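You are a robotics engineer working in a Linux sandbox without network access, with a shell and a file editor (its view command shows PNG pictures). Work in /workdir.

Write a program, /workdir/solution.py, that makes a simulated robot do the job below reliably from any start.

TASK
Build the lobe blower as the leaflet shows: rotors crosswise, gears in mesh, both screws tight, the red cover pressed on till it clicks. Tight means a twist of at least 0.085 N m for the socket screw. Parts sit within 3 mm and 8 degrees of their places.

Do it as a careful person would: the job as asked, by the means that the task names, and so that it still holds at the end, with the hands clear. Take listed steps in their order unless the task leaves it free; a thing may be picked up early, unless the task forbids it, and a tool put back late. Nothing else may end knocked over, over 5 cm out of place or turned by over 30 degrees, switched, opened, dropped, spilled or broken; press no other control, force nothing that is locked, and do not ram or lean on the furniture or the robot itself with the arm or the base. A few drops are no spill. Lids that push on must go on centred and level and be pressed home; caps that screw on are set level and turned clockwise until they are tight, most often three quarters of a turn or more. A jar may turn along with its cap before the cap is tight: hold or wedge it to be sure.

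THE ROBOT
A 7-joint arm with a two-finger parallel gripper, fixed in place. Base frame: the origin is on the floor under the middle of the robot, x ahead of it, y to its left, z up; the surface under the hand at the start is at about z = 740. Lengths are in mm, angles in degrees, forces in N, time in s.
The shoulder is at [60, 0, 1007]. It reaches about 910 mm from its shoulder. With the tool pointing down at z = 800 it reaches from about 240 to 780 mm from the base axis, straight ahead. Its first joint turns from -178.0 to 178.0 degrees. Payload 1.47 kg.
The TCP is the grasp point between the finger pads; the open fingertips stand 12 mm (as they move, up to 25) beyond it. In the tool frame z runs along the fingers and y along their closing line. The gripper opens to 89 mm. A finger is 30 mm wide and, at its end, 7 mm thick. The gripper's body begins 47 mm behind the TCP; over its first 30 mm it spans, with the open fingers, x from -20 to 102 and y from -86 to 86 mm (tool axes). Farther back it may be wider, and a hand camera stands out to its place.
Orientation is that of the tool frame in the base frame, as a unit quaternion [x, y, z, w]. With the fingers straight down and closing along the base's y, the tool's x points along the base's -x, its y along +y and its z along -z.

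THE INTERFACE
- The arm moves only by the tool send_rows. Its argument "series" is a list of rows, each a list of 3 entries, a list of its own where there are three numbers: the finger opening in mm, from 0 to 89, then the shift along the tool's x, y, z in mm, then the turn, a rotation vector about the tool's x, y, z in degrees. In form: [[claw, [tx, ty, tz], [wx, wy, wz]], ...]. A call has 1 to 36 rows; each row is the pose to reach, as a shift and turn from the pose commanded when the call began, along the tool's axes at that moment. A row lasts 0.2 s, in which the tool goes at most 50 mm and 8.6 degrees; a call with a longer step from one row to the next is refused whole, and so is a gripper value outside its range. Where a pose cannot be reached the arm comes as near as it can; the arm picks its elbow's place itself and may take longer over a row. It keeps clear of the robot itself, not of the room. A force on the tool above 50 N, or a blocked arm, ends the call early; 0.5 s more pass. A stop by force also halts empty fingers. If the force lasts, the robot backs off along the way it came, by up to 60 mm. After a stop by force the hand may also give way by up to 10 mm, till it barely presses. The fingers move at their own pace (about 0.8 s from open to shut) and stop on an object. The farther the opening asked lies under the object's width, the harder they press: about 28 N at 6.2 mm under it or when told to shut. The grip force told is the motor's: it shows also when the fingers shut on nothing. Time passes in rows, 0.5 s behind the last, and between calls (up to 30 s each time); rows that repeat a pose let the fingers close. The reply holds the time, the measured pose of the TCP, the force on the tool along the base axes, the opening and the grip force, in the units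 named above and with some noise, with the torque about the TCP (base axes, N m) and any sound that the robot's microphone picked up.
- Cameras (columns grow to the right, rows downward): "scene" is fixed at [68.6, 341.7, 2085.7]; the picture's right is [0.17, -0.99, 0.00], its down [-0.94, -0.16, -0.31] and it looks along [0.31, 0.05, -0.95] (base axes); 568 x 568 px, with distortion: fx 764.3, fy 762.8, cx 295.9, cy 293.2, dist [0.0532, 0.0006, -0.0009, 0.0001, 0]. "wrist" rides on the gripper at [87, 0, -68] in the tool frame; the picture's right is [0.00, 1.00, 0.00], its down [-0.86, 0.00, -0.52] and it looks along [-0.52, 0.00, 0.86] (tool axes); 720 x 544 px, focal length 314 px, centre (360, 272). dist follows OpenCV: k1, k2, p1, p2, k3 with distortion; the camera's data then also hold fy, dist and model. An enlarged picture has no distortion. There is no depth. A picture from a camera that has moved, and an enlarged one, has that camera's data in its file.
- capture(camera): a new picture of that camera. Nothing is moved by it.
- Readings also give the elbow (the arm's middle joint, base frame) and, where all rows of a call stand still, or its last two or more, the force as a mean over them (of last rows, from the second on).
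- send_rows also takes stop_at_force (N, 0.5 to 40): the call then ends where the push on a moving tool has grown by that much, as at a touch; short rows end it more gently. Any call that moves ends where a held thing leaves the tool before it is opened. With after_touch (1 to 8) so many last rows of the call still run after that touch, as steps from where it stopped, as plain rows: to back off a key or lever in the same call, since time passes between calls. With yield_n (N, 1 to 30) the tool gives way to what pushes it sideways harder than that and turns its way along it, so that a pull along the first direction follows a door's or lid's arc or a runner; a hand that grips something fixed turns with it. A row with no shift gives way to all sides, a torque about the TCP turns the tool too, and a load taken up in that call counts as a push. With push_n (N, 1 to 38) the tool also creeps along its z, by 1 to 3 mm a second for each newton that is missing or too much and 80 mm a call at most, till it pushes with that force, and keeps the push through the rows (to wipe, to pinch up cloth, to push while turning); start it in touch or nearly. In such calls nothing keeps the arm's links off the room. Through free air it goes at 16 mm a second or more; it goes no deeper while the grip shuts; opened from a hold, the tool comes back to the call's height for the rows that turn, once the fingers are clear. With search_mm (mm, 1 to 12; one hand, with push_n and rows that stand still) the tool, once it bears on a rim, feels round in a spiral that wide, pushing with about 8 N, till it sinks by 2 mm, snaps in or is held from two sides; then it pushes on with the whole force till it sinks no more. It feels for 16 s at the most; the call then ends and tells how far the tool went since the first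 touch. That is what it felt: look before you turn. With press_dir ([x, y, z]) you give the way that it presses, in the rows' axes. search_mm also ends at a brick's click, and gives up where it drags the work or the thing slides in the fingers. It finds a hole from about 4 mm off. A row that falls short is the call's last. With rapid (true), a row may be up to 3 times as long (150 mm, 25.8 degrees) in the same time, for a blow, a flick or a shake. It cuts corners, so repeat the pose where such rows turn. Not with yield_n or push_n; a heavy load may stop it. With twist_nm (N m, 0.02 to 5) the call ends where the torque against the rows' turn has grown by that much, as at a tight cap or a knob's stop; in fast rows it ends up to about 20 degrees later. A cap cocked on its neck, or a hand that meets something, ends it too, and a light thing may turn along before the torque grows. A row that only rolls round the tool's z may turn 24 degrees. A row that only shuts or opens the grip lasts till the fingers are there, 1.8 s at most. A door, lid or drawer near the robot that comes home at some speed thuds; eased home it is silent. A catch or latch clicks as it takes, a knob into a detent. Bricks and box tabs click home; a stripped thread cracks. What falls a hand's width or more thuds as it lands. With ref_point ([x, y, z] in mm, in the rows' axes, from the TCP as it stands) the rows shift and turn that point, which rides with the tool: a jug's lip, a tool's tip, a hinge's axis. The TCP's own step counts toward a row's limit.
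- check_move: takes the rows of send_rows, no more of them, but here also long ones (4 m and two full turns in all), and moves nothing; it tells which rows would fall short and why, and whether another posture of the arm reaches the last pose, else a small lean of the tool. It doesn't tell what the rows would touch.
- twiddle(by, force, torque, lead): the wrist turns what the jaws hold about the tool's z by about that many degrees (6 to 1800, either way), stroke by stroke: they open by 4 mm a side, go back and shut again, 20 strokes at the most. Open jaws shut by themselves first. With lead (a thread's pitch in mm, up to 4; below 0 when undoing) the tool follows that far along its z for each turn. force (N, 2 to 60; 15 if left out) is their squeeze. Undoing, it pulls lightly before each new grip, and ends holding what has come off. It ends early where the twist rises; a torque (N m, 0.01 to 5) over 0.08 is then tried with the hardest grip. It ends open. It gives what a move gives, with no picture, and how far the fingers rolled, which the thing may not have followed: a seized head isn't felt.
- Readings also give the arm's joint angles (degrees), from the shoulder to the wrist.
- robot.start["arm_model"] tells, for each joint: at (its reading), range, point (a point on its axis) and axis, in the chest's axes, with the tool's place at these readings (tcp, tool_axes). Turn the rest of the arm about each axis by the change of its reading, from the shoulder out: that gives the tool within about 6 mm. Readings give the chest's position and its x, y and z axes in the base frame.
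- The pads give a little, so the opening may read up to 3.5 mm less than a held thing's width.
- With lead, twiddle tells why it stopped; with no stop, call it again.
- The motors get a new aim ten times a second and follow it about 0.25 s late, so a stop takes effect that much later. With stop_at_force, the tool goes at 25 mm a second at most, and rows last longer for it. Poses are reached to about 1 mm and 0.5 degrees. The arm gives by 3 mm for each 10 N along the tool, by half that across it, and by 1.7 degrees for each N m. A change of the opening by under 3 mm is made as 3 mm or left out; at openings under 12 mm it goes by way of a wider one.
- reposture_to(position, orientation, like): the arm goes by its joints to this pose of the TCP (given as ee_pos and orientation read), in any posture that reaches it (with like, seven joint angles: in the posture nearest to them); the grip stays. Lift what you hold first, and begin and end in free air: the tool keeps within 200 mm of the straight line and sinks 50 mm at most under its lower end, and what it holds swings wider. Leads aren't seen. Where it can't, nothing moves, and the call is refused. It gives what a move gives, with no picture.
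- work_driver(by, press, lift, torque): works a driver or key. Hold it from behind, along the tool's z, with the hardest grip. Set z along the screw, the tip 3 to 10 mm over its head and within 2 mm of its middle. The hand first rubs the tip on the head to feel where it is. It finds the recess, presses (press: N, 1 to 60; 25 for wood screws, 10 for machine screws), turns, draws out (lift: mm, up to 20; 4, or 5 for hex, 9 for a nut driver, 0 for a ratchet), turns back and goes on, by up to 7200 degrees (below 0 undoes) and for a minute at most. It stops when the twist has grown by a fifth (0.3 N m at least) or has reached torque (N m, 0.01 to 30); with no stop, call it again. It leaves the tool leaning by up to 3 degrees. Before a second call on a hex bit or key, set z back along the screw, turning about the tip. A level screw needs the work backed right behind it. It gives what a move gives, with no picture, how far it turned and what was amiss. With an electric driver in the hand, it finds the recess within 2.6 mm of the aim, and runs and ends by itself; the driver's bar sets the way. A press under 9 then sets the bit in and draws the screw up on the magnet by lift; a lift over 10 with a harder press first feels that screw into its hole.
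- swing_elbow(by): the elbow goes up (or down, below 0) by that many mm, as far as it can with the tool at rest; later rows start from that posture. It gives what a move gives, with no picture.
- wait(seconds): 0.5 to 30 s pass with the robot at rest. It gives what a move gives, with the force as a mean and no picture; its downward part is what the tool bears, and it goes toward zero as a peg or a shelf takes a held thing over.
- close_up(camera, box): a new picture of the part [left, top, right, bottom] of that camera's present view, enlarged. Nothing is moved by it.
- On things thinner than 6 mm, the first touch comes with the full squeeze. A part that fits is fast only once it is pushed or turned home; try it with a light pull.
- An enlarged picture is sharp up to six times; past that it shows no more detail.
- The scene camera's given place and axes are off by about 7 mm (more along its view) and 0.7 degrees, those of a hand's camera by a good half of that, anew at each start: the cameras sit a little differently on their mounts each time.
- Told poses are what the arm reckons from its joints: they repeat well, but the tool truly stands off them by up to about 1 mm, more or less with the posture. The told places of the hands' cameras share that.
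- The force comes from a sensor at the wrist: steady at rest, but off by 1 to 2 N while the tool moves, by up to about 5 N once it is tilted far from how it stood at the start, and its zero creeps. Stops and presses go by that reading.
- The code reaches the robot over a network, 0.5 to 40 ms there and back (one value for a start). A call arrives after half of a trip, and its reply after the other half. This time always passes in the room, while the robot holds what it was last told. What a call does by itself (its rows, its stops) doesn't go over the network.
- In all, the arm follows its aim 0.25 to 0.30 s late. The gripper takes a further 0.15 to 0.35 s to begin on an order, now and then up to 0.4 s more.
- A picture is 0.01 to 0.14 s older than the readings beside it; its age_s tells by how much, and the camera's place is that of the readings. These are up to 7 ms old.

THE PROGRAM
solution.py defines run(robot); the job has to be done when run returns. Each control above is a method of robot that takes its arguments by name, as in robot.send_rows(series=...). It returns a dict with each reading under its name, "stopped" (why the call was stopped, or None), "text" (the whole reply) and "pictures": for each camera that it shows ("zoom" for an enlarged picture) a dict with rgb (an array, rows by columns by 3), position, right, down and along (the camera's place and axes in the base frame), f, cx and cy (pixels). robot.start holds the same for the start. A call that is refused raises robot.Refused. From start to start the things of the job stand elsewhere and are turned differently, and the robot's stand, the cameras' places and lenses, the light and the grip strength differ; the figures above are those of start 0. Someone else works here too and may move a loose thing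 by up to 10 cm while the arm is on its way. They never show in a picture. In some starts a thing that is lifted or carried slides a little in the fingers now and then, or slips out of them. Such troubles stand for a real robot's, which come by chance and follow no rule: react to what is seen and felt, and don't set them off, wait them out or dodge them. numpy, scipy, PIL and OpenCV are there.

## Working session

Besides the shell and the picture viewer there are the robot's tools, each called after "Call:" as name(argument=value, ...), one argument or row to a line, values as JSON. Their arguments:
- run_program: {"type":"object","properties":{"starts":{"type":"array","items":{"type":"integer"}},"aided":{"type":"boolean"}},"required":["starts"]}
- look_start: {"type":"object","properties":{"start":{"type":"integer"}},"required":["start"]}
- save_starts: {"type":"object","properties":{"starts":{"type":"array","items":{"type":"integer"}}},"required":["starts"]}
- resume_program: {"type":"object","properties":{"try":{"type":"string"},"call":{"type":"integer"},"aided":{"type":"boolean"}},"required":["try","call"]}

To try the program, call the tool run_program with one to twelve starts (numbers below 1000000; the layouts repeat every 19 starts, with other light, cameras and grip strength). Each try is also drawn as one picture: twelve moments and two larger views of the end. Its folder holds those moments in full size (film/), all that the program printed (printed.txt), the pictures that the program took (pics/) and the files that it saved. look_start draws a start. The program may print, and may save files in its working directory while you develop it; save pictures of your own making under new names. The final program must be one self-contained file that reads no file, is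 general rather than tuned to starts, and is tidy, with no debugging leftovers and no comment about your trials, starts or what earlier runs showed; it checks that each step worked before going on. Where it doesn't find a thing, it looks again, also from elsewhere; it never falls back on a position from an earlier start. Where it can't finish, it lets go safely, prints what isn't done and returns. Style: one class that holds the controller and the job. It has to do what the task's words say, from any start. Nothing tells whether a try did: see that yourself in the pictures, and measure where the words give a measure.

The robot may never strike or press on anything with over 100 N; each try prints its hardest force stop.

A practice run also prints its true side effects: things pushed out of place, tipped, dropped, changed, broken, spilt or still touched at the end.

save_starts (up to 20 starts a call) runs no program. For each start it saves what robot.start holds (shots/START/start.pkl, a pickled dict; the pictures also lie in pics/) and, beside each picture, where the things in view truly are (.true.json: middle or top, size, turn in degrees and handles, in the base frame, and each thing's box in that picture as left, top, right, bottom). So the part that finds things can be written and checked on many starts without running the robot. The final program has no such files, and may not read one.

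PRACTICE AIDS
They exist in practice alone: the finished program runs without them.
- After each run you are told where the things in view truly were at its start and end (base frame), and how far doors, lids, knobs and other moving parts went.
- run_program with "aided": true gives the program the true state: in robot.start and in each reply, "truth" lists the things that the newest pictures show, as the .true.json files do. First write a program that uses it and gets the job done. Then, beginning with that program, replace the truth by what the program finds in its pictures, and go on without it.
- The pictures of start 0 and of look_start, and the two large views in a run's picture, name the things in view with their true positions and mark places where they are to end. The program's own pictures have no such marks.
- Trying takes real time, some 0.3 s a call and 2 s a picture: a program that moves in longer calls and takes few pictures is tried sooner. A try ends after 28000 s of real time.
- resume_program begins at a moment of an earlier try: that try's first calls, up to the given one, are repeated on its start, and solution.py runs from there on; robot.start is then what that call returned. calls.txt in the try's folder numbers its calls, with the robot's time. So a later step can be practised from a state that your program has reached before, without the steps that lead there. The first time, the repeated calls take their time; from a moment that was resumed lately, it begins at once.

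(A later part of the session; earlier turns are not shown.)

```bash
cd /workdir; cat src/g_job.py
```

```text
    # -------------------------------------------------------------------------- handling

    def attempt(self, action, *arguments, tries=7):
        """Does a step, and takes it up again from a safe pose each time that something goes wrong."""
        for count in range(1, tries + 1):
            try:
                if count > 1:
                    self.back_off()
                if count == 4:
                    self.review()
                return action(*arguments)
            except (RuntimeError, self.robot.Refused) as trouble:
                if count == tries:
                    raise
                print(f"Trying again, as {trouble}.")

    def review(self):
        """Looks at all loose things again, as any of them may have been moved."""
        if self.held:
            self.put_away()
        for thing in self.others():
            if thing.kind in GRASPS and thing.seat is None:
                self.find(thing)

    def back_off(self):
        """Frees the hand and takes it up, with what it holds."""
        self.aim = self.tool
        if not self.held:
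            self.set_opening(max(self.opening, self.reply["opening"] + 6))
        self.rise()

    def fetch(self, part, seats, sweep=0):
        """Takes a part so that it can go to all these seats, by way of a handier place if need be."""
        for _ in range(12):
            if self.held:
                if self.held is part and self.hold.fits and all(
                        self.best_seat(part.kind, seat, self.grip, self.width, self.cloud(), sweep)[0] > 0
                        for seat in seats):
                    return
                self.park()
            if part.lost:
                self.find(part)
            planned = part.pose
            grasp, self.opening = self.choose_grasp(part, seats, sweep)
            if tilt_of(part.pose) > 20:
                self.grasp(part, grasp)
                continue
            goal = part.pose @ inv(grasp.grip)
            top = self.above(goal)
            self.travel(next(self.free([self.above(goal @ flat(z=-apart(goal, top)[0]))]), top))
            if not self.spot(part):
                self.find(part)
            elif all(np.less(apart(planned, part.pose), (3, 5))):
                self.grasp(part, grasp)
        raise RuntimeError(f"the {part.kind} couldn't be taken")

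    def grasp(self, part, grasp):
        """Comes down on a part, takes hold of it and lifts it; for a thin one the fingertips first feel for the bench."""
        goal = part.pose @ inv(grasp.grip)
        part.failed.append(grasp.name)
        if apart(part.pose, part.home)[0] < 8 and tilt_of(part.pose) < 5:
            part.home = flat(*part.pose[:3, 3], yaw_of(part.home))
        self.travel(self.above(goal))
        part.lost = tilt_of(part.pose) > 10
        self.descend(shifted(goal, 2 * way_up(goal)))
        self.settle(goal, 0.6)
        if self.lowest(goal, self.opening) < 1.2:
            self.straight(shifted(goal, 2 * UP))
            tare = self.rest()
            self.press(shifted(goal, -2 * UP), 2.5, tare, 0.7)
            self.ease(tare)
            self.settle(shifted(goal, (self.tool[2, 3] + 0.4 - goal[2, 3]) * UP))
        self.set_opening(0)
        if not -4.5 < self.reply["opening"] - grasp.width < 3:
            raise RuntimeError(f"the fingers missed the {part.kind}")
        self.held, self.hold, self.width, part.lost = part, grasp, grasp.width, False
        self.grip = righted(part.kind, shifted(grasp.grip, (inv(self.tool) @ part.pose - grasp.grip)[:3, 3] * (1, 0, 1)), -UP)
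        self.rise()
        self.measure_grip()

    def holding(self, pose, foot):
        """The tool's pose that has the held part over a pose, with its foot at this height over the bench."""
        return shifted(pose, (self.table + foot - pose[2, 3]) * UP) @ inv(self.grip)

    def hover(self, pose, foot):
        """Brings the held part straight down to just over a height; tells the load on the tool there."""
        self.travel(self.above(self.holding(pose, foot + 9), self.load()))
        self.descend(self.holding(pose, foot + 9))
        self.measure_grip()
        self.descend(self.holding(pose, foot + 4))
        self.settle(self.holding(pose, foot + 3))
        return self.rest()

    def descend(self, goal):
        """Goes straight to a pose near the parts, ready to stop at a touch."""
        if self.straight(goal, 5, stop_at_force=6) and apart(self.tool, goal)[0] > 3:
            raise RuntimeError("the hand met something on its way down")

    def lower(self, pose, gates, feel=6, push=6, twist=0, entry=np.zeros(3)):
        """Puts the held part down at a pose, feeling its way in at each gate; tells how far short it stays."""
        foot = pose[2, 3] - self.table
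        tare = self.hover(shifted(pose, entry), [*gates, foot][0])
        for gate, below in zip(gates, [*gates[1:], foot]):
            for nudge in nudges(twist, gate == gates[0]) if self.hold.fits else swings(unit(self.grip[1, :3] * (1, 1, 0))):
                aim = shifted(pose @ nudge, entry * (gate == gates[0]))
                self.straight(self.holding(aim, self.held.pose[2, 3] - self.table))
                if self.press(self.holding(aim, gate - 4.5), feel, tare, min(feel / 2, 2)) < 1:
                    break
                self.straight(shifted(self.tool, 2.5 * UP))
            else:
                raise RuntimeError(f"the {self.held.kind} doesn't go in")
            pose = pose @ (flat(*nudge[:3, 3]) if self.held.kind in ("rotor", "gear") else nudge)
            if gate - below > 10 and push < 15:
                self.straight(self.holding(pose, below + 3), 3, stop_at_force=5)
        short = self.press(self.holding(pose, foot - 1.5), push, tare) - 1.5
        self.ease(tare)
        return short

    def release(self):
        """Opens the fingers and takes them up and away."""
        self.held = None
        self.set_opening(self.width + 6)
        self.rise()

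    def park(self):
        """Stands the held part in its rack or on the bench, lets it tip upright there, or else lays it down."""
        part = self.held
        self.measure_grip()
        for tilt in (90,) if self.hold.tilt == 90 else (*TIPPING.get(part.kind, (0,)), 90):
            pose = self.parking(part, self.spots(part, tilt == 90), self.grip, self.width, tilt)
            if pose is not None:
                break
        else:
            raise RuntimeError(f"there is no place to put the {part.kind}")
        gates = (MODELS[RACKS[part.kind]].height,) if part.kind in RACKS and not tilt else ()
        if gates:
            hole = SimpleNamespace(kind=HOLES[part.kind], pose=flat(*pose[:2, 3], self.table + gates[0]))
            self.travel(self.above(pose @ inv(self.grip), self.load()))
            self.spot(hole)
            pose = shifted(pose, (hole.pose - pose)[:3, 3] * (1, 1, 0))
        if self.lower(pose, gates, 6 if self.hold.fits else 2.5, 4) > 4:
            raise RuntimeError(f"the {part.kind} doesn't come down")
        part.pose, part.lost = pose, tilt > 0
        self.release()

    def put_away(self):
        """Parks the held part or, if that fails, sets it down over the nearest free spot."""
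        try:
            self.park()
        except (RuntimeError, self.robot.Refused):
            self.back_off()
            if self.held:
                azimuth, radius = polar([*self.spots(self.held), self.tool][0])[:2]
                self.travel(self.above(from_polar(azimuth, radius, self.table, polar(self.tool)[3]), self.load()))
                self.set_down()

    def set_down(self):
        """Lets the held part go on whatever is under it."""
        self.aim = self.tool
        self.straight(shifted(self.tool, -self.lowest(self.tool, self.width, self.load()) * UP), 5, stop_at_force=4)
        self.held.lost = True
        self.release()

    # -------------------------------------------------------------------------- building

    def sight_base(self, tool):
        """Measures the base afresh from beside the pose in which the hand is to work."""
        ahead = heading(yaw_of(tool))
        tool = self.above(shifted(tool, (self.base.pose[:3, 3] - tool[:3, 3]) * (1, 1, 0)), self.load())
        places = [(-30, 110), (-30, -110), (-100, 0)]
        if not self.held or MODELS[self.held.kind].solids[0, 3] < 20:
            places.insert(0, (-50, 0))
        poses = [shifted(tool, x * ahead + y * np.cross(UP, ahead) + rise * UP) for rise in (8, 25) for x, y in places]
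        for pose in islice(self.free(poses), 2):
            self.travel(pose)
            if self.spot(self.base):
                break
        else:
            self.find(self.base, self.tool[2, 3] - self.table + 40)

    def seat_for(self, seat, sweep=0):
        """The pose in which the held part best goes to a seat on the base, after a fresh look at the base."""
        for fresh in (False, True):
            worth, pose = self.best_seat(self.held.kind, self.base.pose @ seat, self.grip, self.width, self.cloud(), sweep)
            if worth < 0:
                raise RuntimeError(f"the {self.held.kind} can't reach its place as it is held")
            if not fresh:
                self.sight_base(pose @ inv(self.grip))
        return pose

    def install(self, step):
        """Puts a part in its place on the base, presses it home and makes sure that it sits there."""
        if step.part is None:
            step.part = min((thing for thing in self.things if thing.kind == step.kind and thing.seat is None),
                            key=lambda thing: (thing.lost, apart(thing.pose, self.base.pose)[0]))
        part = step.part
        if part.seat is None:
            self.fetch(part, [self.base.pose @ step.drop])
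            pose = self.seat_for(step.drop)
            self.clicked = False
            short = self.lower(pose, step.gates, step.feel, step.push, step.twist, step.entry * self.base.pose[:3, 0])
            if short > (4 if step.kind == "screw" else 1.5) and step.tips is None:
                if short > 10 or step.kind == "screw" or self.standing(part, step.seat) > 1.3:
                    raise RuntimeError(f"the {step.kind} doesn't go home")
                short = 0
            if step.kind == "casing":
                self.draw_near()
            part.seat = step.seat
            part.pose = self.base.pose @ shifted(step.drop, max(short, 0) * UP)
            self.release()
        if step.kind in ("bearing", "dowel"):
            return self.press_home(part, step.tips)
        if step.kind == "screw":
            self.run_down(part)
        if self.sits(part):
            return
        if step.tips is not None:
            self.press_home(part, step.tips)
        if step.tips is None or not self.sits(part):
            raise RuntimeError(f"the {step.kind} doesn't sit in its place")

    def draw_near(self):
        """Slides the base by the casing towards the robot, if the far screw would be out of the key's reach."""
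        azimuth, radius = max((polar(self.base.pose @ flat(*hole))[:2] for hole in SCREW_HOLES), key=lambda p: p[1])
        cloud = self.cloud(*(thing for thing in self.things if thing is self.base or thing.seat is not None))
        for way in np.arange(min(radius - 660, 42), 8, -5):
            shift = -way * heading(azimuth)
            if gap(moved(inv(shifted(self.base.pose, shift)), cloud), MODELS["base"].solids).min() > 12:
                start = self.tool
                self.straight(shifted(self.aim, shift), 3, stop_at_force=25)
                self.straight(self.tool)
                self.move_base(shifted(self.base.pose, (self.tool[:3, 3] - start[:3, 3]) * (1, 1, 0)))
                return

    def standing(self, part, seat):
        """How far over a seat on the base a part shows from where the hand is; infinite if it doesn't show."""
        seat = self.base.pose @ seat
        view = self.close_up(part, 12)
        rises = np.arange(-2, 16, 0.5)
        rise = rises[match(view, self.eye, part.kind, seat, rises[:, None] * UP, 0.5)[0].argmax()]
        pose, agree = max((fit([view], self.eye, part.kind, shifted(seat, start * UP), (0.4, 0.4, 2, 0.3, 0.3, 1), (1.5, 0.7))
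                           for start in (rise, 0)), key=lambda found: found[1])
        return pose[2, 3] - seat[2, 3] if agree > 0.45 else np.inf

    def sits(self, part):
        """Whether a part shows in its place; the cover also has to have clicked."""
        if part.kind == "cover" and not self.clicked:
            return False
        rise = self.standing(part, part.seat)
        if rise > 1.3:
            self.sight_base(self.tool)
            rise = min(rise, self.standing(part, part.seat))
        if np.isfinite(rise):
            part.pose = self.base.pose @ shifted(part.seat, rise * (rise > 1.3) * UP)
        return rise < (2.5 if part.kind == "rotor" else 1.3)

    def over(self, part, height, yaw, opening):
        """The upright tool pose with the fingertips on a part's axis, this high over the bench."""
        return flat(*part.pose[:2, 3], self.table + height + fingertip(opening), yaw) @ FINGERS_DOWN

    def press_home(self, part, opening):
        """Presses a part down with the fingertips till it bears on its seat."""
        top = part.seat[2, 3] + MODELS[part.kind].height
        goal = self.over(part, top, yaw_of(self.tool), opening)
        near = shifted(goal, (max(part.pose[2, 3] - self.table - part.seat[2, 3], 0) + 4) * UP)
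        self.opening = opening
        self.travel(self.above(goal))
        self.rest()
        self.straight(near, 5, stop_at_force=5)
        self.settle(self.aim)
        tare = self.rest()
        self.press(shifted(goal, 0.5 * UP), 44, tare, 1.3)
        force = 44 if part.kind == "cover" and not self.clicked else min(self.wrench[2] - tare[2] + 6, 44)
        short = self.press(shifted(goal, -2.5 * UP), force, tare, 1.3) - 2.5
        self.ease(tare)
        part.pose = self.base.pose @ shifted(part.seat, max(short, 0) * UP)
        self.rise()
        if short > 1.5:
            raise RuntimeError(f"the {part.kind} doesn't go home")

    # ---------------------------------------------------------------------------- screws

    def roll(self, pose_at, start, end, **options):
        """Runs through the poses for angles from start to end, which differ by a turn about the tool's z."""
        angles = np.linspace(start, end, int(abs(end - start) / 22) + 2)
        return self.send([pose_at(angle) for angle in (*angles[1:], end)], **options)

    def run_down(self, screw):
        """Turns a screw in with the fingers till its head is down, opening them only where they clear the boss."""
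        side = yaw_of(self.base.pose) + np.degrees(np.arctan2(SCREW_HOLES[1][1], SCREW_HOLES[1][0] - PITCH))
        stroke, start = max(((stroke, side + turn) for stroke in (90, 180, 270) for turn in range(0, 360, 90)
                             if self.can_turn([self.over(screw, 84, side + turn - part, 10) for part in range(0, stroke + 1, 45)])),
                            default=(0, 0))
        if not stroke:
            raise RuntimeError("the screw is out of the fingers' reach")
        self.opening = 16.0
        self.travel(self.above(self.over(screw, 84, start, 10)))
        left, stops = min(screw.pose[2, 3] - self.table - screw.seat[2, 3], 8), 0
        while stops < 2 and left > -2.5:
            height = 73.2 + np.clip(left - 1.8, 0, 4)
            self.straight(self.over(screw, height, start, 10), 4, stop_at_force=8)
            self.settle(self.over(screw, height, start, 10), 0.6)
            self.set_opening(0)
            if not 6 < self.reply["opening"] < 13:
                raise RuntimeError("the fingers missed the screw")
            stopped = self.roll(lambda angle: self.over(screw, max(height - (start - angle) / 360, 73), angle, 10),
                                start, start - stroke, twist_nm=0.06)
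            turned = (start + 5 - yaw_of(self.tool)) % 360 - 5
            left, stops = left - turned / 360, stops + 1 if stopped and turned < 90 else int(stopped)
            self.set_opening(16)
            self.straight(self.over(screw, 84, start - turned, 10))
            self.roll(lambda angle: self.over(screw, 84, angle, 10), start - turned, start)
        screw.pose = self.base.pose @ screw.seat
        self.rise()

    @staticmethod
    def can_turn(poses):
        arms = [posture(pose) for pose in poses]
        return all(arms) and abs(np.diff([arm.joints[6] for arm in arms])).max() < 180

    def tighten(self, key, screw):
        """Sets the key into a screw's head and turns it clockwise till the screw is tight."""
        sockets = [self.base.pose @ shifted(part.seat, 56 * UP) for part in self.things if part.kind == "screw"]
        self.fetch(key, sockets, KEY_SWEEP)
        seat = self.seat_for(shifted(screw.seat, 56 * UP), KEY_SWEEP)
        for nudge in [np.eye(4)] + nudges(0, False):
            tare = self.hover(seat @ nudge, 77)
            self.press(self.holding(seat @ nudge, 70), 6, tare, 1.5)
            tight = self.stroke()
            self.straight(shifted(self.aim, 10 * UP), 4)
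            if tight:
                return self.rise()
        raise RuntimeError("the key doesn't take the screw")

    def stroke(self):
        """Turns the key clockwise through its sweep; tells whether it met a tight screw.

        The sensor's zero wanders as the hand turns, so a twist counts only if it falls off on the way back."""
        free, turned = self.turn_key(0), 0
        while turned < KEY_SWEEP:
            peak, turned = self.turn_key(-4), turned + 4
            if peak - free > TIGHT:
                free, last = peak, np.inf
                while last - free > 15:
                    last, free, turned = free, self.turn_key(4), turned - 4
                    if peak - free > 0.75 * TIGHT:
                        return True
        self.turn_key(4)
        return False

    def turn_key(self, angle):
        """Turns the key about its bit and tells the twist on it."""
        axis = flat(*self.held.pose[:3, 3])
        goal = axis @ flat(yaw=angle) @ inv(axis) @ self.aim
        self.send([between(self.aim, goal, 0.5)] + [goal] * 3)
        return self.wrench[5] + np.cross(self.tool[:3, 3] - axis[:3, 3], self.wrench[:3])[2]

    def put_back(self, key):
        """Returns the key to its rack."""
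        self.fetch(key, [key.home])
        self.park()

    # ------------------------------------------------------------------------------- run

    def build(self):
        """Does the whole job; where it can't, it lets go and prints what is left."""
        lower_works, screws, upper_works = plan()
        tasks = [("find the parts", self.survey, ())]
        tasks += [(f"fit a {step.kind}", self.install, (step,)) for step in lower_works + screws]
        tasks += [("tighten a screw", lambda step: self.tighten(self.the("key"), step.part), (step,)) for step in screws]
        tasks += [("put the key back", lambda: self.put_back(self.the("key")), ())]
        tasks += [(f"fit a {step.kind}", self.install, (step,)) for step in upper_works]
        for index, (_, action, arguments) in enumerate(tasks):
            try:
                self.attempt(action, *arguments)
            except (RuntimeError, self.robot.Refused) as trouble:
                print(f"Giving up, as {trouble}. Not done: {', '.join(task[0] for task in tasks[index:])}.")
                break
        else:
            print("The blower is built.")
        self.withdraw()

    def withdraw(self):
        """Puts down what is still held and takes the hand clear."""
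        for action in (self.back_off, self.put_away, self.set_down):
            try:
                if self.held or action == self.back_off:
                    action()
            except (RuntimeError, self.robot.Refused) as trouble:
                print(f"Letting go another way, as {trouble}.")
        self.straight(shifted(self.tool, 60 * UP))
```

```bash
cd /workdir; cat src/f_look.py
```

```text
    # --------------------------------------------------------------------------- looking

    def picture(self, points=None, thing=None):
        """A wrist picture, enlarged to take in these points if any are given."""
        if points is None:
            picture = self.robot.capture(camera="wrist")["pictures"]["wrist"]
        else:
            pixels = project(LENS, self.tool @ self.eye, points)
            low, high = np.clip(pixels.min(0), 0, LENS.size), np.clip(pixels.max(0), 0, LENS.size)
            half = LENS.size * np.clip(((high - low) / LENS.size).max(), 1 / 6, 1) / 2
            middle = np.clip((low + high) / 2, half, LENS.size - half)
            box = np.r_[middle - half, middle + half].round().astype(int).tolist()
            picture = self.robot.close_up(camera="wrist", box=box)["pictures"]["zoom"]
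        axes = Rotation.from_matrix(np.c_[picture["right"], picture["down"], picture["along"]])
        told = frame(picture["position"], axes.as_rotvec(degrees=True)) @ inv(EYE)
        self.eye_offsets.append(self.tool[:3, 3] - told[:3, 3])
        tool = shifted(told, np.median(self.eye_offsets, axis=0))
        return make_view(picture, tool, self.blockers(tool, thing))

    def blockers(self, tool, thing=None):
        """The posed solids that can stand between the camera and a thing."""
        found = [(tool, hand(round(min(self.reply["opening"] + 1, 89)))[:10])]
        if self.held and self.held is not thing:
            found.append((tool @ self.grip, MODELS[self.held.kind].solids))
        return found + [(other.pose, MODELS[other.kind].solids) for other in self.others(thing)]

    def close_up(self, thing, margin=8.0):
        box = moved(thing.pose, corners(MODELS[thing.kind].solids).reshape(-1, 3))
        return self.picture(np.vstack([box + margin * heading(angle) for angle in range(0, 360, 45)]), thing)

    def free(self, poses):
        """Those of the tool poses that are well clear of everything and that the arm can get to."""
        cloud = self.cloud()
        return (pose for pose in poses if self.room(pose, self.width if self.held else self.opening, cloud, self.load()) > 10
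                and self.route(self.tool, pose, self.load()) is not None)

    def vantages(self, point, height, spins, back=-25):
        """Free tool poses from which the camera sees a point, the nearest first; back makes the view more oblique."""
        azimuth, radius = polar(flat(*point))[:2]
        poses = [from_polar(azimuth, np.clip(radius, 300, 650) - inward, self.table + height, spin) @ flat(back)
                 for inward in (0, 70, 140) for spin in sorted(spins, key=lambda spin: abs(spin - polar(self.tool)[3]))]
        return self.free(pose for pose in poses
                         if (abs(project(LENS, pose @ self.eye, point) - LENS.centre) < 0.85 * LENS.centre).all())

    def look_round(self, point, height, spins, back, radius=None):
        """Pictures of a point from several sides, enlarged if the radius that matters is given."""
        views, ring = [], radius and np.array([point + radius * heading(angle) for angle in range(0, 360, 45)])
        for spin in spins[::1 if polar(self.tool)[3] < 0 else -1]:
            for pose in islice(self.vantages(point, height, (spin, spin + 20, spin - 20), back), 1):
                self.travel(pose)
                views.append(self.picture(ring))
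        return views

    def scan(self, spin=90):
        """Pictures of the whole bench from high up, taken round the robot both ways till the bench ends."""
        views, first = [], np.clip(polar(self.tool)[0], -75, 75)
        for way in (-1, 1):
            for azimuth in np.arange(first + 25 * (way > 0), 101 * way, 25 * way):
                self.travel(from_polar(azimuth, 500, self.table + 340, spin))
                views.append(self.picture())
                ray = [[from_polar(azimuth + 10 * way, radius, self.table, 0)[:3, 3] for radius in range(250, 850, 20)]]
                if likeness(views[-1:], self.eye, "bench", np.array(ray)).mean() < 0.05:
                    break
        return views

    def sightings(self, views, kind, area=BENCH, count=4):
        """What may be standing things of a kind in the pictures, other than those that are known, best first."""
        others = [thing for thing in self.others() if RACKS.get(thing.kind) != kind]
        if kind in RACKS:
            racks = [thing for thing in others if thing.kind == RACKS[kind]]
            others = [thing for thing in others if thing.kind == kind]
            if kind != "key":
                return [pin for rack in racks for pin in pins(views, self.eye, kind, rack)
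                        if all(apart(pin.pose, other.pose)[0] > 15 for other in others)][:count]
        return [thing for thing in candidates(views, self.eye, kind, self.table, area, others, count) if thing.merit > 0.04]

    def take_stock(self, kinds):
        """Notes where the things of these kinds stand; those that don't show count as lost."""
        for kind in kinds:
            self.things = [thing for thing in self.things if thing.kind != kind]
            found = self.sightings(self.overview, kind, count=STOCK[kind] + 3)
            for index in range(STOCK[kind]):
                pose = found[index].pose if index < len(found) else flat(*self.tool[:2, 3], self.table)
                self.things.append(SimpleNamespace(kind=kind, pose=pose, home=pose, lost=index >= len(found),
                                                   seat=None, failed=[]))

    def survey(self):
        """Finds all things on the bench."""
        self.straight(shifted(self.tool, max(self.table + 360 - self.tool[2, 3], 0) * UP))
        self.repose(from_polar(np.clip(polar(self.tool)[0], -75, 75), 500, self.table + 340, 90))
        for spin in (90, -90):
            self.overview += self.scan(spin)
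            if self.eye is EYE:
                self.take_stock(["leaflet", "base", "key"])
                self.base = self.the("base")
                self.calibrate()
            self.take_stock([kind for kind in STOCK if kind != "base"])
            if not any(thing.lost for thing in self.things):
                return
        for thing in self.things:
            if thing.lost and thing.kind != "leaflet":
                self.find(thing)
                thing.home = thing.pose

    def calibrate(self):
        """Finds how the camera truly sits on the hand from views of the base with the hand turned and leaned."""
        self.find(self.base, 190)
        middle, views = moved(self.base.pose, (0, 0, 25)), []
        azimuth = polar(self.base.pose)[0]
        for spin, lean, height, back in ((-150, 0, 130, 0), (-75, 0, 130, 0), (0, 0, 130, 0), (75, 0, 130, 0),
                                         (150, 0, 130, 0), (90, 0, 200, 90), (90, -25, 135, 40), (90, 20, 135, -40),
                                         (-90, 0, 120, 70), (-90, 20, 135, -40)):
            poses = [flat(*middle + (height + rise) * UP - inward * heading(azimuth) - back * heading(azimuth + spin),
                          azimuth + spin) @ FINGERS_DOWN @ frame(turn=(0, lean, 0))
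                     for inward, rise in product((0, 40, 80, 120), (0, 30))]
            for pose in islice(self.free(poses), 1):
                self.travel(pose)
                views.append(self.close_up(self.base, 14))
        eye, pose, error = fit_eye(views, self.eye, self.base.pose)
        if len(views) < 5 or error > 0.25:
            raise RuntimeError("the camera couldn't be calibrated")
        self.eye, self.table = eye, pose[2, 3]
        self.base.pose = flat(*pose[:3, 3], yaw_of(pose) + 90 * (1 - out_side(views, eye, pose)))

    def spot(self, thing, reach=8.0):
        """Measures a thing from where the hand is; tells whether it is there."""
        view, kind, shape = self.close_up(thing, reach + 5), thing.kind, MODELS[thing.kind]
        turn = np.clip(300 / shape.size, 1.5, 4) * (shape.period > 0)
        pose, lean = thing.pose, 1.5 if kind in RACKS or tilt_of(thing.pose) > 2 else 0.02
        for share in (1, 0.3):
            turns = np.arange(0, 180, 3) if kind == "gear" else np.unique(np.arange(-3, 4) * turn * share)
            pose = align([view], self.eye, kind, pose, reach * share, turns, reach * share / 7)[1]
        spread = (2, 2, 0.2 if self.eye is not EYE else 4, lean, lean, turn + 0.01)
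        pose, agree = fit([view], self.eye, kind, pose, spread, (1.5, 0.7), inv(pose) @ flat(*pose[:3, 3]))
        if agree < 0.55:
            return False
        if thing is self.base:
            self.move_base(pose)
        thing.pose, thing.lost = pose, False
        return True

    def move_base(self, pose):
        """Notes a new pose of the base and of all that is fitted to it."""
        shift = pose @ inv(self.base.pose)
        for thing in self.things:
            if thing is self.base or thing.seat is not None:
                thing.pose = shift @ thing.pose

    def inspect(self, thing, height=150, looks=2):
        """Goes to look at a thing, from more than one side if need be; tells whether it is there."""
        for spins in islice(((-90, -45, 0, 45, 90), (-135, 135), (0,)), looks):
            for pose in islice(self.vantages(thing.pose[:3, 3], height, spins), 1):
                self.travel(pose)
                if self.spot(thing, 12):
                    return True
        return False

    def find(self, thing, height=150):
        """Makes sure where a thing is: looks at its place, then round that place, then all over the bench."""
        if not self.held:
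            self.opening = 89.0
        if not thing.lost and tilt_of(thing.pose) < 20 and self.inspect(thing, height):
            return
        thing.lost, place = True, thing.pose[:3, 3].copy()
        for spin, enough in ((None, 3), (90, 3), (-90, 1.5)):
            views = self.scan(spin) if spin else self.look_round(place, 250, (-100, 0, 100), 50)
            area = BENCH if spin else [(centre - 200, centre + 200) for centre in place[:2]]
            if views and (self.recognise_part(thing, views, area, enough) if thing.kind in RESTS
                          else self.recognise_fixture(thing, views, area)):
                return
        raise RuntimeError(f"the {thing.kind} is nowhere to be seen")

    def recognise_fixture(self, thing, views, area):
        """Takes a close look at what may be the base or a rack in the pictures; tells whether it was found."""
        yaw = yaw_of(thing.pose)
        for sighting in self.sightings(views, thing.kind, area)[:2]:
            if thing is self.base:
                self.move_base(sighting.pose @ flat(yaw=180 * (abs(wrap(yaw_of(sighting.pose) - yaw)) > 90)))
            else:
                thing.pose = sighting.pose
            if self.inspect(thing, 190, 1):
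                return True
        return False

    def recognise_part(self, part, views, area, enough):
        """Looks from all sides at what may be a lost part, however it lies; tells whether it was found."""
        kind, cloud, ways = part.kind, self.cloud(), []
        alike = [other for other in self.others() if other.kind == kind]
        guesses = strays(views, self.eye, kind, self.table, area, self.others())
        if kind in RACKS:
            guesses += self.sightings(views, kind, area)[:1]
        guesses.sort(key=lambda guess: min(norm((guess.pose - part.pose)[:2, 3]), 250) / 1500 - guess.merit)
        for _ in range(6):
            if not guesses or ways and ways[0].agree > 0.6 and ways[0].evidence > 4.5:
                break
            place = middle_of(kind, guesses[0].pose)
            here = [guess.pose for guess in guesses if norm(middle_of(kind, guess.pose) - place) < 30]
            guesses = [guess for guess in guesses if norm(middle_of(kind, guess.pose) - place) >= 30]
            radius = norm(MODELS[kind].points - MODELS[kind].middle, axis=1).max() + 20
            close = self.look_round(place, 150, (-135, -45, 45, 135), 25, radius)
            under = cloud[norm(cloud[:, :2] - place[:2], axis=1) < 10, 2]
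            if len(close) > 1:
                ways += [way for way in make_out(close, self.eye, kind, here[:3], {self.table, max([self.table, *under])})
                         if not any(overlap(kind, way.pose, other) for other in alike if other.seat is None)]
                ways.sort(key=lambda way: -way.evidence)
        if ways and ways[0].agree > 0.5 and ways[0].evidence > enough:
            part.pose, part.lost = ways[0].pose, False
        return not part.lost

    def measure_grip(self, clear=False):
        """Finds how the held part sits in the fingers now; tells whether it could be made out.

        One picture hardly tells a shift along the line of sight, so the part is taken to have stayed, settled,
        slid straight up or down, or slid and turned. Unless the bench behind it is clear, a change is doubted."""
        kind, view = self.held.kind, self.close_up(self.held, 20 if clear else 14)
        start, pads = view.tool @ self.grip, view.tool @ frame(self.hold.pinch)
        pivot = inv(start) @ pads @ frame(turn=(0, np.degrees(np.arctan2(pads[2, 0], pads[2, 2])), 0))
        slides, turns = np.arange(-10, 10.1, 0.5), np.r_[-90:-30:3, -30:30, 30:91:3]
        trusted, merit, support = clear and self.hold.fits, -1.0, []
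        for turns, slides, spread, doubt, enough in (
                ([0], [0], (0.05, 0.3, 0.05, 0.2, 0.03, 0.2), 0, 2),
                ([0], [0], (0.7, 0.3, 0.05, 0.3, 0.7, 1), -0.05 if trusted else 0.05, 2 if self.hold.fits else 0.5),
                ([0], slides, (0.05, 0.3, 2, 0.3, 0.15, 1), 0.05, 2 if self.hold.fits else 0.5),
                (turns, slides, (0.15, 0.3, 1, 0.3, 2, 1), 0.08 if trusted else 0.15, 0.85 if trusted else 0.5)):
            if merit > enough:
                break
            guess = slid(view, self.eye, kind, start, pivot, turns, slides)
            fitted, share = fit([view], self.eye, kind, guess, spread, (1.5, 0.7), pivot)
            support.append(crosswise(view, self.eye, kind, fitted))
            drift = max(abs((moved(fitted, point) - moved(start, point)) @ (start @ pivot)[:3, 0])
                        for point in (pivot[:3, 3], np.zeros(3)))
            worth = support[-1][0] / max(support[0][1], support[-1][1], 1) - doubt - 0.06 * drift * (len(slides) == 1)
            if worth > merit and (len(slides) == 1 or apart(start, fitted)[0] > 2):
                pose, agree, merit = fitted, share, worth
        if agree > 0.45:
            self.grip = inv(view.tool) @ pose
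        return agree > 0.45
```

```bash
cd /workdir; cat src/e_class.py
```

```text
# ---------------------------------------------------------------------------------- the job


class BlowerBuilder:
    """Drives the robot and builds the blower. A step that doesn't work raises RuntimeError."""

    def __init__(self, robot):
        self.robot = robot
        self.eye = EYE
        self.eye_offsets = []
        self.table = 740.0
        self.things = []
        self.base = None
        self.overview = []
        self.held = self.hold = self.grip = self.width = None
        self.opening = 89.0
        self.clicked = False
        self.read(robot.start)
        self.aim = self.tool

    # ---------------------------------------------------------------------------- moving

    def read(self, reply):
        self.reply = reply
        self.tool = frame(reply["ee_pos"], Rotation.from_quat(reply["orientation"]).as_rotvec(degrees=True))
        self.wrench = np.r_[reply["wrist_force"], 1000 * np.array(reply["wrist_torque"])]
        self.clicked |= bool(re.search(r"heard:.*(snap|click)", reply.get("text", "")))
        if self.held:
            self.held.pose = self.tool @ self.grip
            if reply["opening"] < 0.45 * self.width or "left the tool" in (reply.get("stopped") or ""):
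                part, self.held, self.aim = self.held, None, self.tool
                part.pose, part.lost = flat(*part.pose[:2, 3], self.table), True
                raise RuntimeError(f"the {part.kind} slipped out of the fingers")

    def send(self, poses, **options):
        """Runs through tool poses, one a row; tells whether the robot stopped before their end."""
        for first in range(0, len(poses), 36):
            part = poses[first:first + 36]
            steps = [inv(self.aim) @ pose for pose in part]
            rows = [[float(self.opening), step[:3, 3].tolist(), turn_of(step).tolist()] for step in steps]
            self.read(self.robot.send_rows(series=rows, **options))
            self.aim = self.tool if self.reply["stopped"] else part[-1]
            if self.reply["stopped"]:
                return True
        return False

    def straight(self, goal, step=30.0, **options):
        distance, angle = apart(self.aim, goal)
        count = int(max(distance / step, angle / 8)) + 1
        return self.send([between(self.aim, goal, k / count) for k in range(1, count + 1)] + [goal], **options)

    def rest(self):
        """Stands still for a moment and tells the load on the tool."""
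        self.send([self.aim] * 2)
        return self.wrench

    def working_point(self):
        """The foot of what is held, or else the fingertips, in tool axes."""
        return self.grip[:3, 3] if self.held else fingertip(self.opening) * UP

    def worth_correcting(self, error):
        """An error of the tool's pose, with a tilt too small for the joints put as a shift of the working point."""
        if norm(error[3:]) > np.radians(0.7):
            return error
        return np.r_[error[:3] + np.cross(error[3:], self.tool[:3, :3] @ self.working_point()), 0, 0, 0]

    def settle(self, goal, tolerance=0.4):
        """Corrects what is left between the told pose and the goal."""
        for _ in range(5):
            error = self.worth_correcting(offset_of(self.tool, goal))
            if norm(error[:2]) < tolerance and abs(error[2]) < 2 * tolerance and not error[3:].any():
                break
            self.aim = with_offset(goal, 0.8 * error)
            self.straight(goal)

    def press(self, goal, force, tare, step=2.0):
        """Pushes straight down to goal, or till the push reaches force; tells how far short it stopped.

        The arm gives sideways and tips under load, so each step aims off by what it is about to give."""
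        give, stuck = compliance(goal), 0.0
        push = np.r_[UP, np.cross(goal[:3, :3] @ self.working_point(), UP)]
        slack = self.worth_correcting(offset_of(self.tool, self.aim) - give @ (self.wrench - tare))
        for _ in range(70):
            borne, height = self.wrench - tare, self.tool[2, 3]
            if height - goal[2, 3] < 0.3 or borne[2] > force or norm(borne[:3]) > 46:
                break
            slack += 0.6 * self.worth_correcting(offset_of(self.tool, self.aim) - give @ borne - slack)
            slack[2] = height - self.aim[2, 3] - (give @ push)[2] * borne[2]
            stride = step * (1 + 0.6 * (stuck > 0.8)) if stuck > 0.3 else min(step, height - goal[2, 3] + 0.2)
            target = shifted(goal, (height - (1 - stuck) * stride - goal[2, 3]) * UP)
            wanted = min(borne[2] + stuck * stride / give[2, 2], force + 1.5) * push
            command = with_offset(target, -give @ wanted - slack)
            if self.send([between(self.aim, command, 0.5), command, command]):
                break
            stuck = np.clip(1 - (height - self.tool[2, 3]) / stride, 0, 1)
        return self.tool[2, 3] - goal[2, 3]

    def ease(self, tare):
        """Takes the load off the tool where it stands."""
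        self.straight(with_offset(self.aim, compliance(self.tool) @ (self.wrench - tare) * 0.5), 8)
        self.straight(self.tool, 8)

    def set_opening(self, opening):
        self.opening = float(np.clip(opening, 0, 89))
        self.rest()

    def rise(self):
        """Goes straight up till the hand and its load are clear of the parts."""
        goal = self.above(self.tool, self.load())
        self.aim = self.tool
        self.straight(between(self.tool, goal, min(1, 25 / max(apart(self.tool, goal)[0], 1))), 6)
        self.straight(goal, 20)

    def repose(self, goal):
        """Goes to a pose by the joints, and so into the posture that the plans count on."""
        self.read(self.robot.reposture_to(position=goal[:3, 3].tolist(), like=posture(goal).joints.tolist(),
                                          orientation=Rotation.from_matrix(goal[:3, :3]).as_quat().tolist()))
        self.aim = goal

    def travel(self, goal):
        """Goes to a pose in free air, round all that is known."""
        route = self.route(self.tool, goal, self.load())
        if route is None:
            raise RuntimeError("there is no free way")
        if self.send(route) or apart(self.tool, goal)[0] > 15:
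            raise RuntimeError("the arm was stopped on its way")
        if abs(self.reply["joint angles"][2]) > 10:
            self.read(self.robot.swing_elbow(by=80))
        self.settle(goal, 1.5)

    # -------------------------------------------------------------------------- planning

    def load(self):
        return self.held and (self.held.kind, self.grip)

    def the(self, kind):
        return next(thing for thing in self.things if thing.kind == kind)

    def others(self, *without):
        """The things on the bench whose places are known."""
        return [thing for thing in self.things if not thing.lost and not any(thing is t for t in (self.held, *without))]

    def cloud(self, *without):
        """Points on all that stands on the bench."""
        return np.vstack([np.zeros((1, 3))] + [moved(t.pose, MODELS[t.kind].points) for t in self.others(*without)])

    def lowest(self, tool, opening, load=None):
        """Height over the bench of the lowest point of the hand and its load."""
        carried = moved(tool @ load[1], MODELS[load[0]].points)[:, 2].min() if load else np.inf
        return min(underside(tool, opening), carried) - self.table

    def above(self, tool, load=None):
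        """The pose straight above, from which the hand and its load can travel."""
        tops = [t.pose[2, 3] + MODELS[t.kind].height + 8 - self.table for t in self.others()
                if t.kind != "leaflet" and norm(t.pose[:2, 3] - tool[:2, 3]) < 70]
        return shifted(tool, max(max([CRUISE] + tops) - self.lowest(tool, 20, load), 0) * way_up(tool))

    def room(self, tool, opening, cloud, load=None):
        """Least distance of the arm, the hand and its load from the cloud; negative out of reach."""
        arm = posture(tool)
        if arm is None:
            return -99.0
        least, local = 30.0, moved(inv(tool), cloud)
        near = local[(abs(local - (20, 0, -135)) < (120, 120, 195)).all(1)]
        if len(near):
            least = min(least, gap(near, hand(round(opening))).min())
        if load:
            local, shape = moved(inv(load[1]), local), MODELS[load[0]]
            near = local[norm(local, axis=1) < shape.size + 30]
            if len(near):
                least = min(least, gap(near, shape.solids).min())
        tall = cloud[cloud[:, 2] > min(arm.wrist[2], arm.elbow[2]) - 110]
        if len(tall):
            link = np.linspace(arm.elbow, arm.wrist, 10)
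            least = min(least, norm(tall[:, None] - link, axis=2).min() - 80)
        return least

    def berth(self, kind, pose, grip, opening, cloud):
        """The hand's room when it holds a part at a pose, and on the way straight up from there."""
        tool = pose @ inv(grip)
        top = self.above(tool, (kind, grip))
        if not posture(tool) or not posture(top) or self.lowest(tool, opening - 8) < 0.4:
            return -99.0
        least = self.room(tool, opening, cloud)
        if least < 0:
            return least
        return min(least, *(self.room(between(tool, top, share), opening, cloud) for share in (0.2, 0.5, 1)))

    def best_seat(self, kind, seat, grip, width, cloud, sweep=0, period=None):
        """Of the turns in which a part suits its seat, the handiest one and its worth; negative if none will do.

        With sweep the hand also needs room to turn clockwise that far."""
        best = (-1.0, seat)
        for turn in range(0, 360, period or (15 if sweep else MODELS[kind].period or 15)):
            poses = [flat(*seat[:3, 3], turn - part) @ frame(-seat[:3, 3]) @ seat for part in np.unique(np.linspace(0, sweep, 4))]
            arms = [posture(pose @ inv(grip)) for pose in poses]
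            if not all(arms) or np.ptp([arm.joints[6] for arm in arms]) > 180:
                continue
            strain = max(abs(arm.joints[6]) / 150 + abs(arm.joints[4]) / 40 + 20 / arm.joints[5] for arm in arms)
            if 9 - strain > best[0]:
                room = min(self.berth(kind, pose, grip, width + 6, cloud) for pose in poses)
                if room > 0.4:
                    best = max(best, (min(room, 4) + 5 - strain, poses[0]), key=lambda choice: choice[0])
        return best

    def route(self, start, goal, load=None):
        """Rows that lead from start to goal: straight on if that is free, else higher up and nearer in."""
        cloud, opening = self.cloud(), self.width if load else max(self.opening, self.reply["opening"])
        first, last = polar(start), polar(goal)
        ends = [self.room(pose, opening, cloud, load) for pose in (start, goal)]
        needed = min(14, min(ends) - 1) if min(ends) > -90 else 5
        floor = min(self.lowest(start, opening, load), self.lowest(goal, opening, load), CRUISE) - 8
        for radius, rise in sorted(product((900, 620, 540, 460, 380), (0, 30, 70, 120, 200)),
                                   key=lambda way: way[1] + 0.3 * (900 - way[0])):
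            for keep in (1, 0):
                stations = [first, last]
                for index, end in ((1, first), (-1, last)):
                    if rise or radius < 900:
                        over = end * (1, 1, 1, 1, keep, keep)
                        over[1:3] = min(end[1], radius), max(first[2], last[2]) + rise
                        stations.insert(index, over)
                rows = self.rows_through(stations)
                checks = [between(a, b, share) for a, b in zip(rows, rows[1:]) for share in (0.5, 1)]
                if all(map(posture, checks[3:])) and all(
                        self.lowest(pose, opening, load) > floor and self.room(pose, opening, cloud, load) > needed
                        for pose in checks[3::5] + checks[3:]):
                    return rows[1:]
        return None

    @staticmethod
    def rows_through(stations):
        rows = [from_polar(*stations[0])]
        for start, end in zip(stations, stations[1:]):
            fine = [from_polar(*values) for values in np.linspace(start, end, 9)]
            count = int(8 * max(max(d / 40, a / 8) for d, a in map(apart, fine, fine[1:]))) + 1
            rows += [from_polar(*values) for values in np.linspace(start, end, count + 1)[1:]] + fine[-1:]
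        return rows

    def choose_grasp(self, part, seats, sweep=0):
        """The grasp and opening with which a part can go to its seats, or else be put down in a handier way."""
        cloud, tilt, options = self.cloud(part), tilt_of(part.pose), []
        near = cloud[norm(cloud[:, :2] - part.pose[:2, 3], axis=1) < 400]
        ways = (GRASPS[part.kind] if tilt < 40 else []) + (rescues(part.kind, part.pose, self.table) if tilt > 10 else [])
        for grasp in ways:
            tool = part.pose @ inv(grasp.grip)
            if posture(tool) and tool[2, 2] < -0.45 and abs(tool[2, 1]) < 0.6:
                options.append((grasp.cost + abs(polar(tool)[3] - polar(self.tool)[3]) / 150
                                + abs(posture(tool).joints[6]) / 150 + 4 * part.failed.count(grasp.name), grasp))
        for aim in ("seat", "stand", "lay"):
            best, spots = (np.inf,), [] if aim == "seat" else self.spots(part, aim == "lay")
            for cost, grasp in sorted(options, key=lambda option: option[0]):
                if cost > best[0] - 2 or aim == "seat" and not grasp.fits or (aim == "lay") != (grasp.tilt == 90):
                    continue
                for extra, enough in ((16, 6), (8, 0.8), (4, 0.8)):
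                    opening = min(grasp.width + extra, 89)
                    room = self.berth(part.kind, part.pose, grasp.grip, opening, near)
                    if room > enough or room < -90:
                        break
                cost += 2 * (10 - min(room, 10)) + (extra < 16) + 4 * (extra < 8)
                if room < 0.8 or cost > best[0] - 2:
                    continue
                if aim == "seat":
                    worth = min(self.best_seat(part.kind, seat, grasp.grip, grasp.width, cloud, sweep)[0]
                                for seat in seats)
                else:
                    held = righted(part.kind, grasp.grip, -UP)
                    worth = -1 if self.parking(part, spots, held, grasp.width, grasp.tilt) is None else 7
                if worth > 0 and cost + 9 - worth < best[0]:
                    best = (cost + 9 - worth, grasp, opening)
            if len(best) > 1:
                return best[1:]
        part.lost = True
        raise RuntimeError(f"there is no way to take the {part.kind}")

    def spots(self, part, lying=False):
        """Free places on the bench within easy reach, the best first.

        Those for a lying part have room for the hand to come leaning in along their x and take it again."""
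        grid = [flat(*from_polar(azimuth, radius, self.table, 0)[:3, 3], azimuth)
                for azimuth in range(-90, 91, 4) for radius in (range(390, 591, 25) if lying else range(340, 641, 25))]
        places, shape = np.array(grid)[:, :3, 3], MODELS[part.kind]
        radius = norm(shape.points - shape.middle, axis=1).max()
        around = np.array([places + (radius + 25) * heading(angle) for angle in range(0, 360, 30)])
        inside = np.sort(likeness(self.overview, self.eye, "bench", around), axis=0)[2] > 0.4
        cloud, distance = self.cloud(part), norm((places - part.pose[:3, 3])[:, :2], axis=1)
        space = cKDTree(cloud[:, :2]).query(places[:, :2])[0] - radius
        spots = [grid[k] for k in np.argsort(distance / 15 - np.minimum(space, 60)) if inside[k] and space[k] > 8]
        if not lying:
            return spots[:12]
        hands = [flat(-radius / 2, 0, 12) @ frame(turn=(0, -35, 0)) @ flat(0, 0, 25, turn) @ FINGERS_DOWN for turn in BOTH_WAYS]
        spots = (spot @ flat(yaw=turn) for spot in spots[:80] for turn in (0, 50, -50))
        return list(islice((spot for spot in spots if any(self.room(spot @ tool, 70, cloud) > 12 for tool in hands)), 20))

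    def parking(self, part, spots, grip, width, tilt):
        """A pose in which a part that is so held can be put down at this tilt, in its rack or at one of the spots."""
        rest, cloud = landing(part.kind, grip, tilt), self.cloud(part)
        rest = shifted(rest, np.clip(0.6 - underside(rest @ inv(grip), width - 8), 0, 6) * UP * (tilt > 0))
        if tilt == 90:
            choices = [(spot @ rest, 360) for spot in spots]
        elif part.kind in RACKS:
            choices = [(part.home, period) for period in (360, 180, 15)[2 * (part.kind != "key"):]]
        else:
            choices = [(spot @ rest, 15) for spot in spots]
        for seat, period in choices:
            worth, pose = self.best_seat(part.kind, seat, grip, width, cloud, period=period)
            if worth > 0:
                return pose
        return None
```

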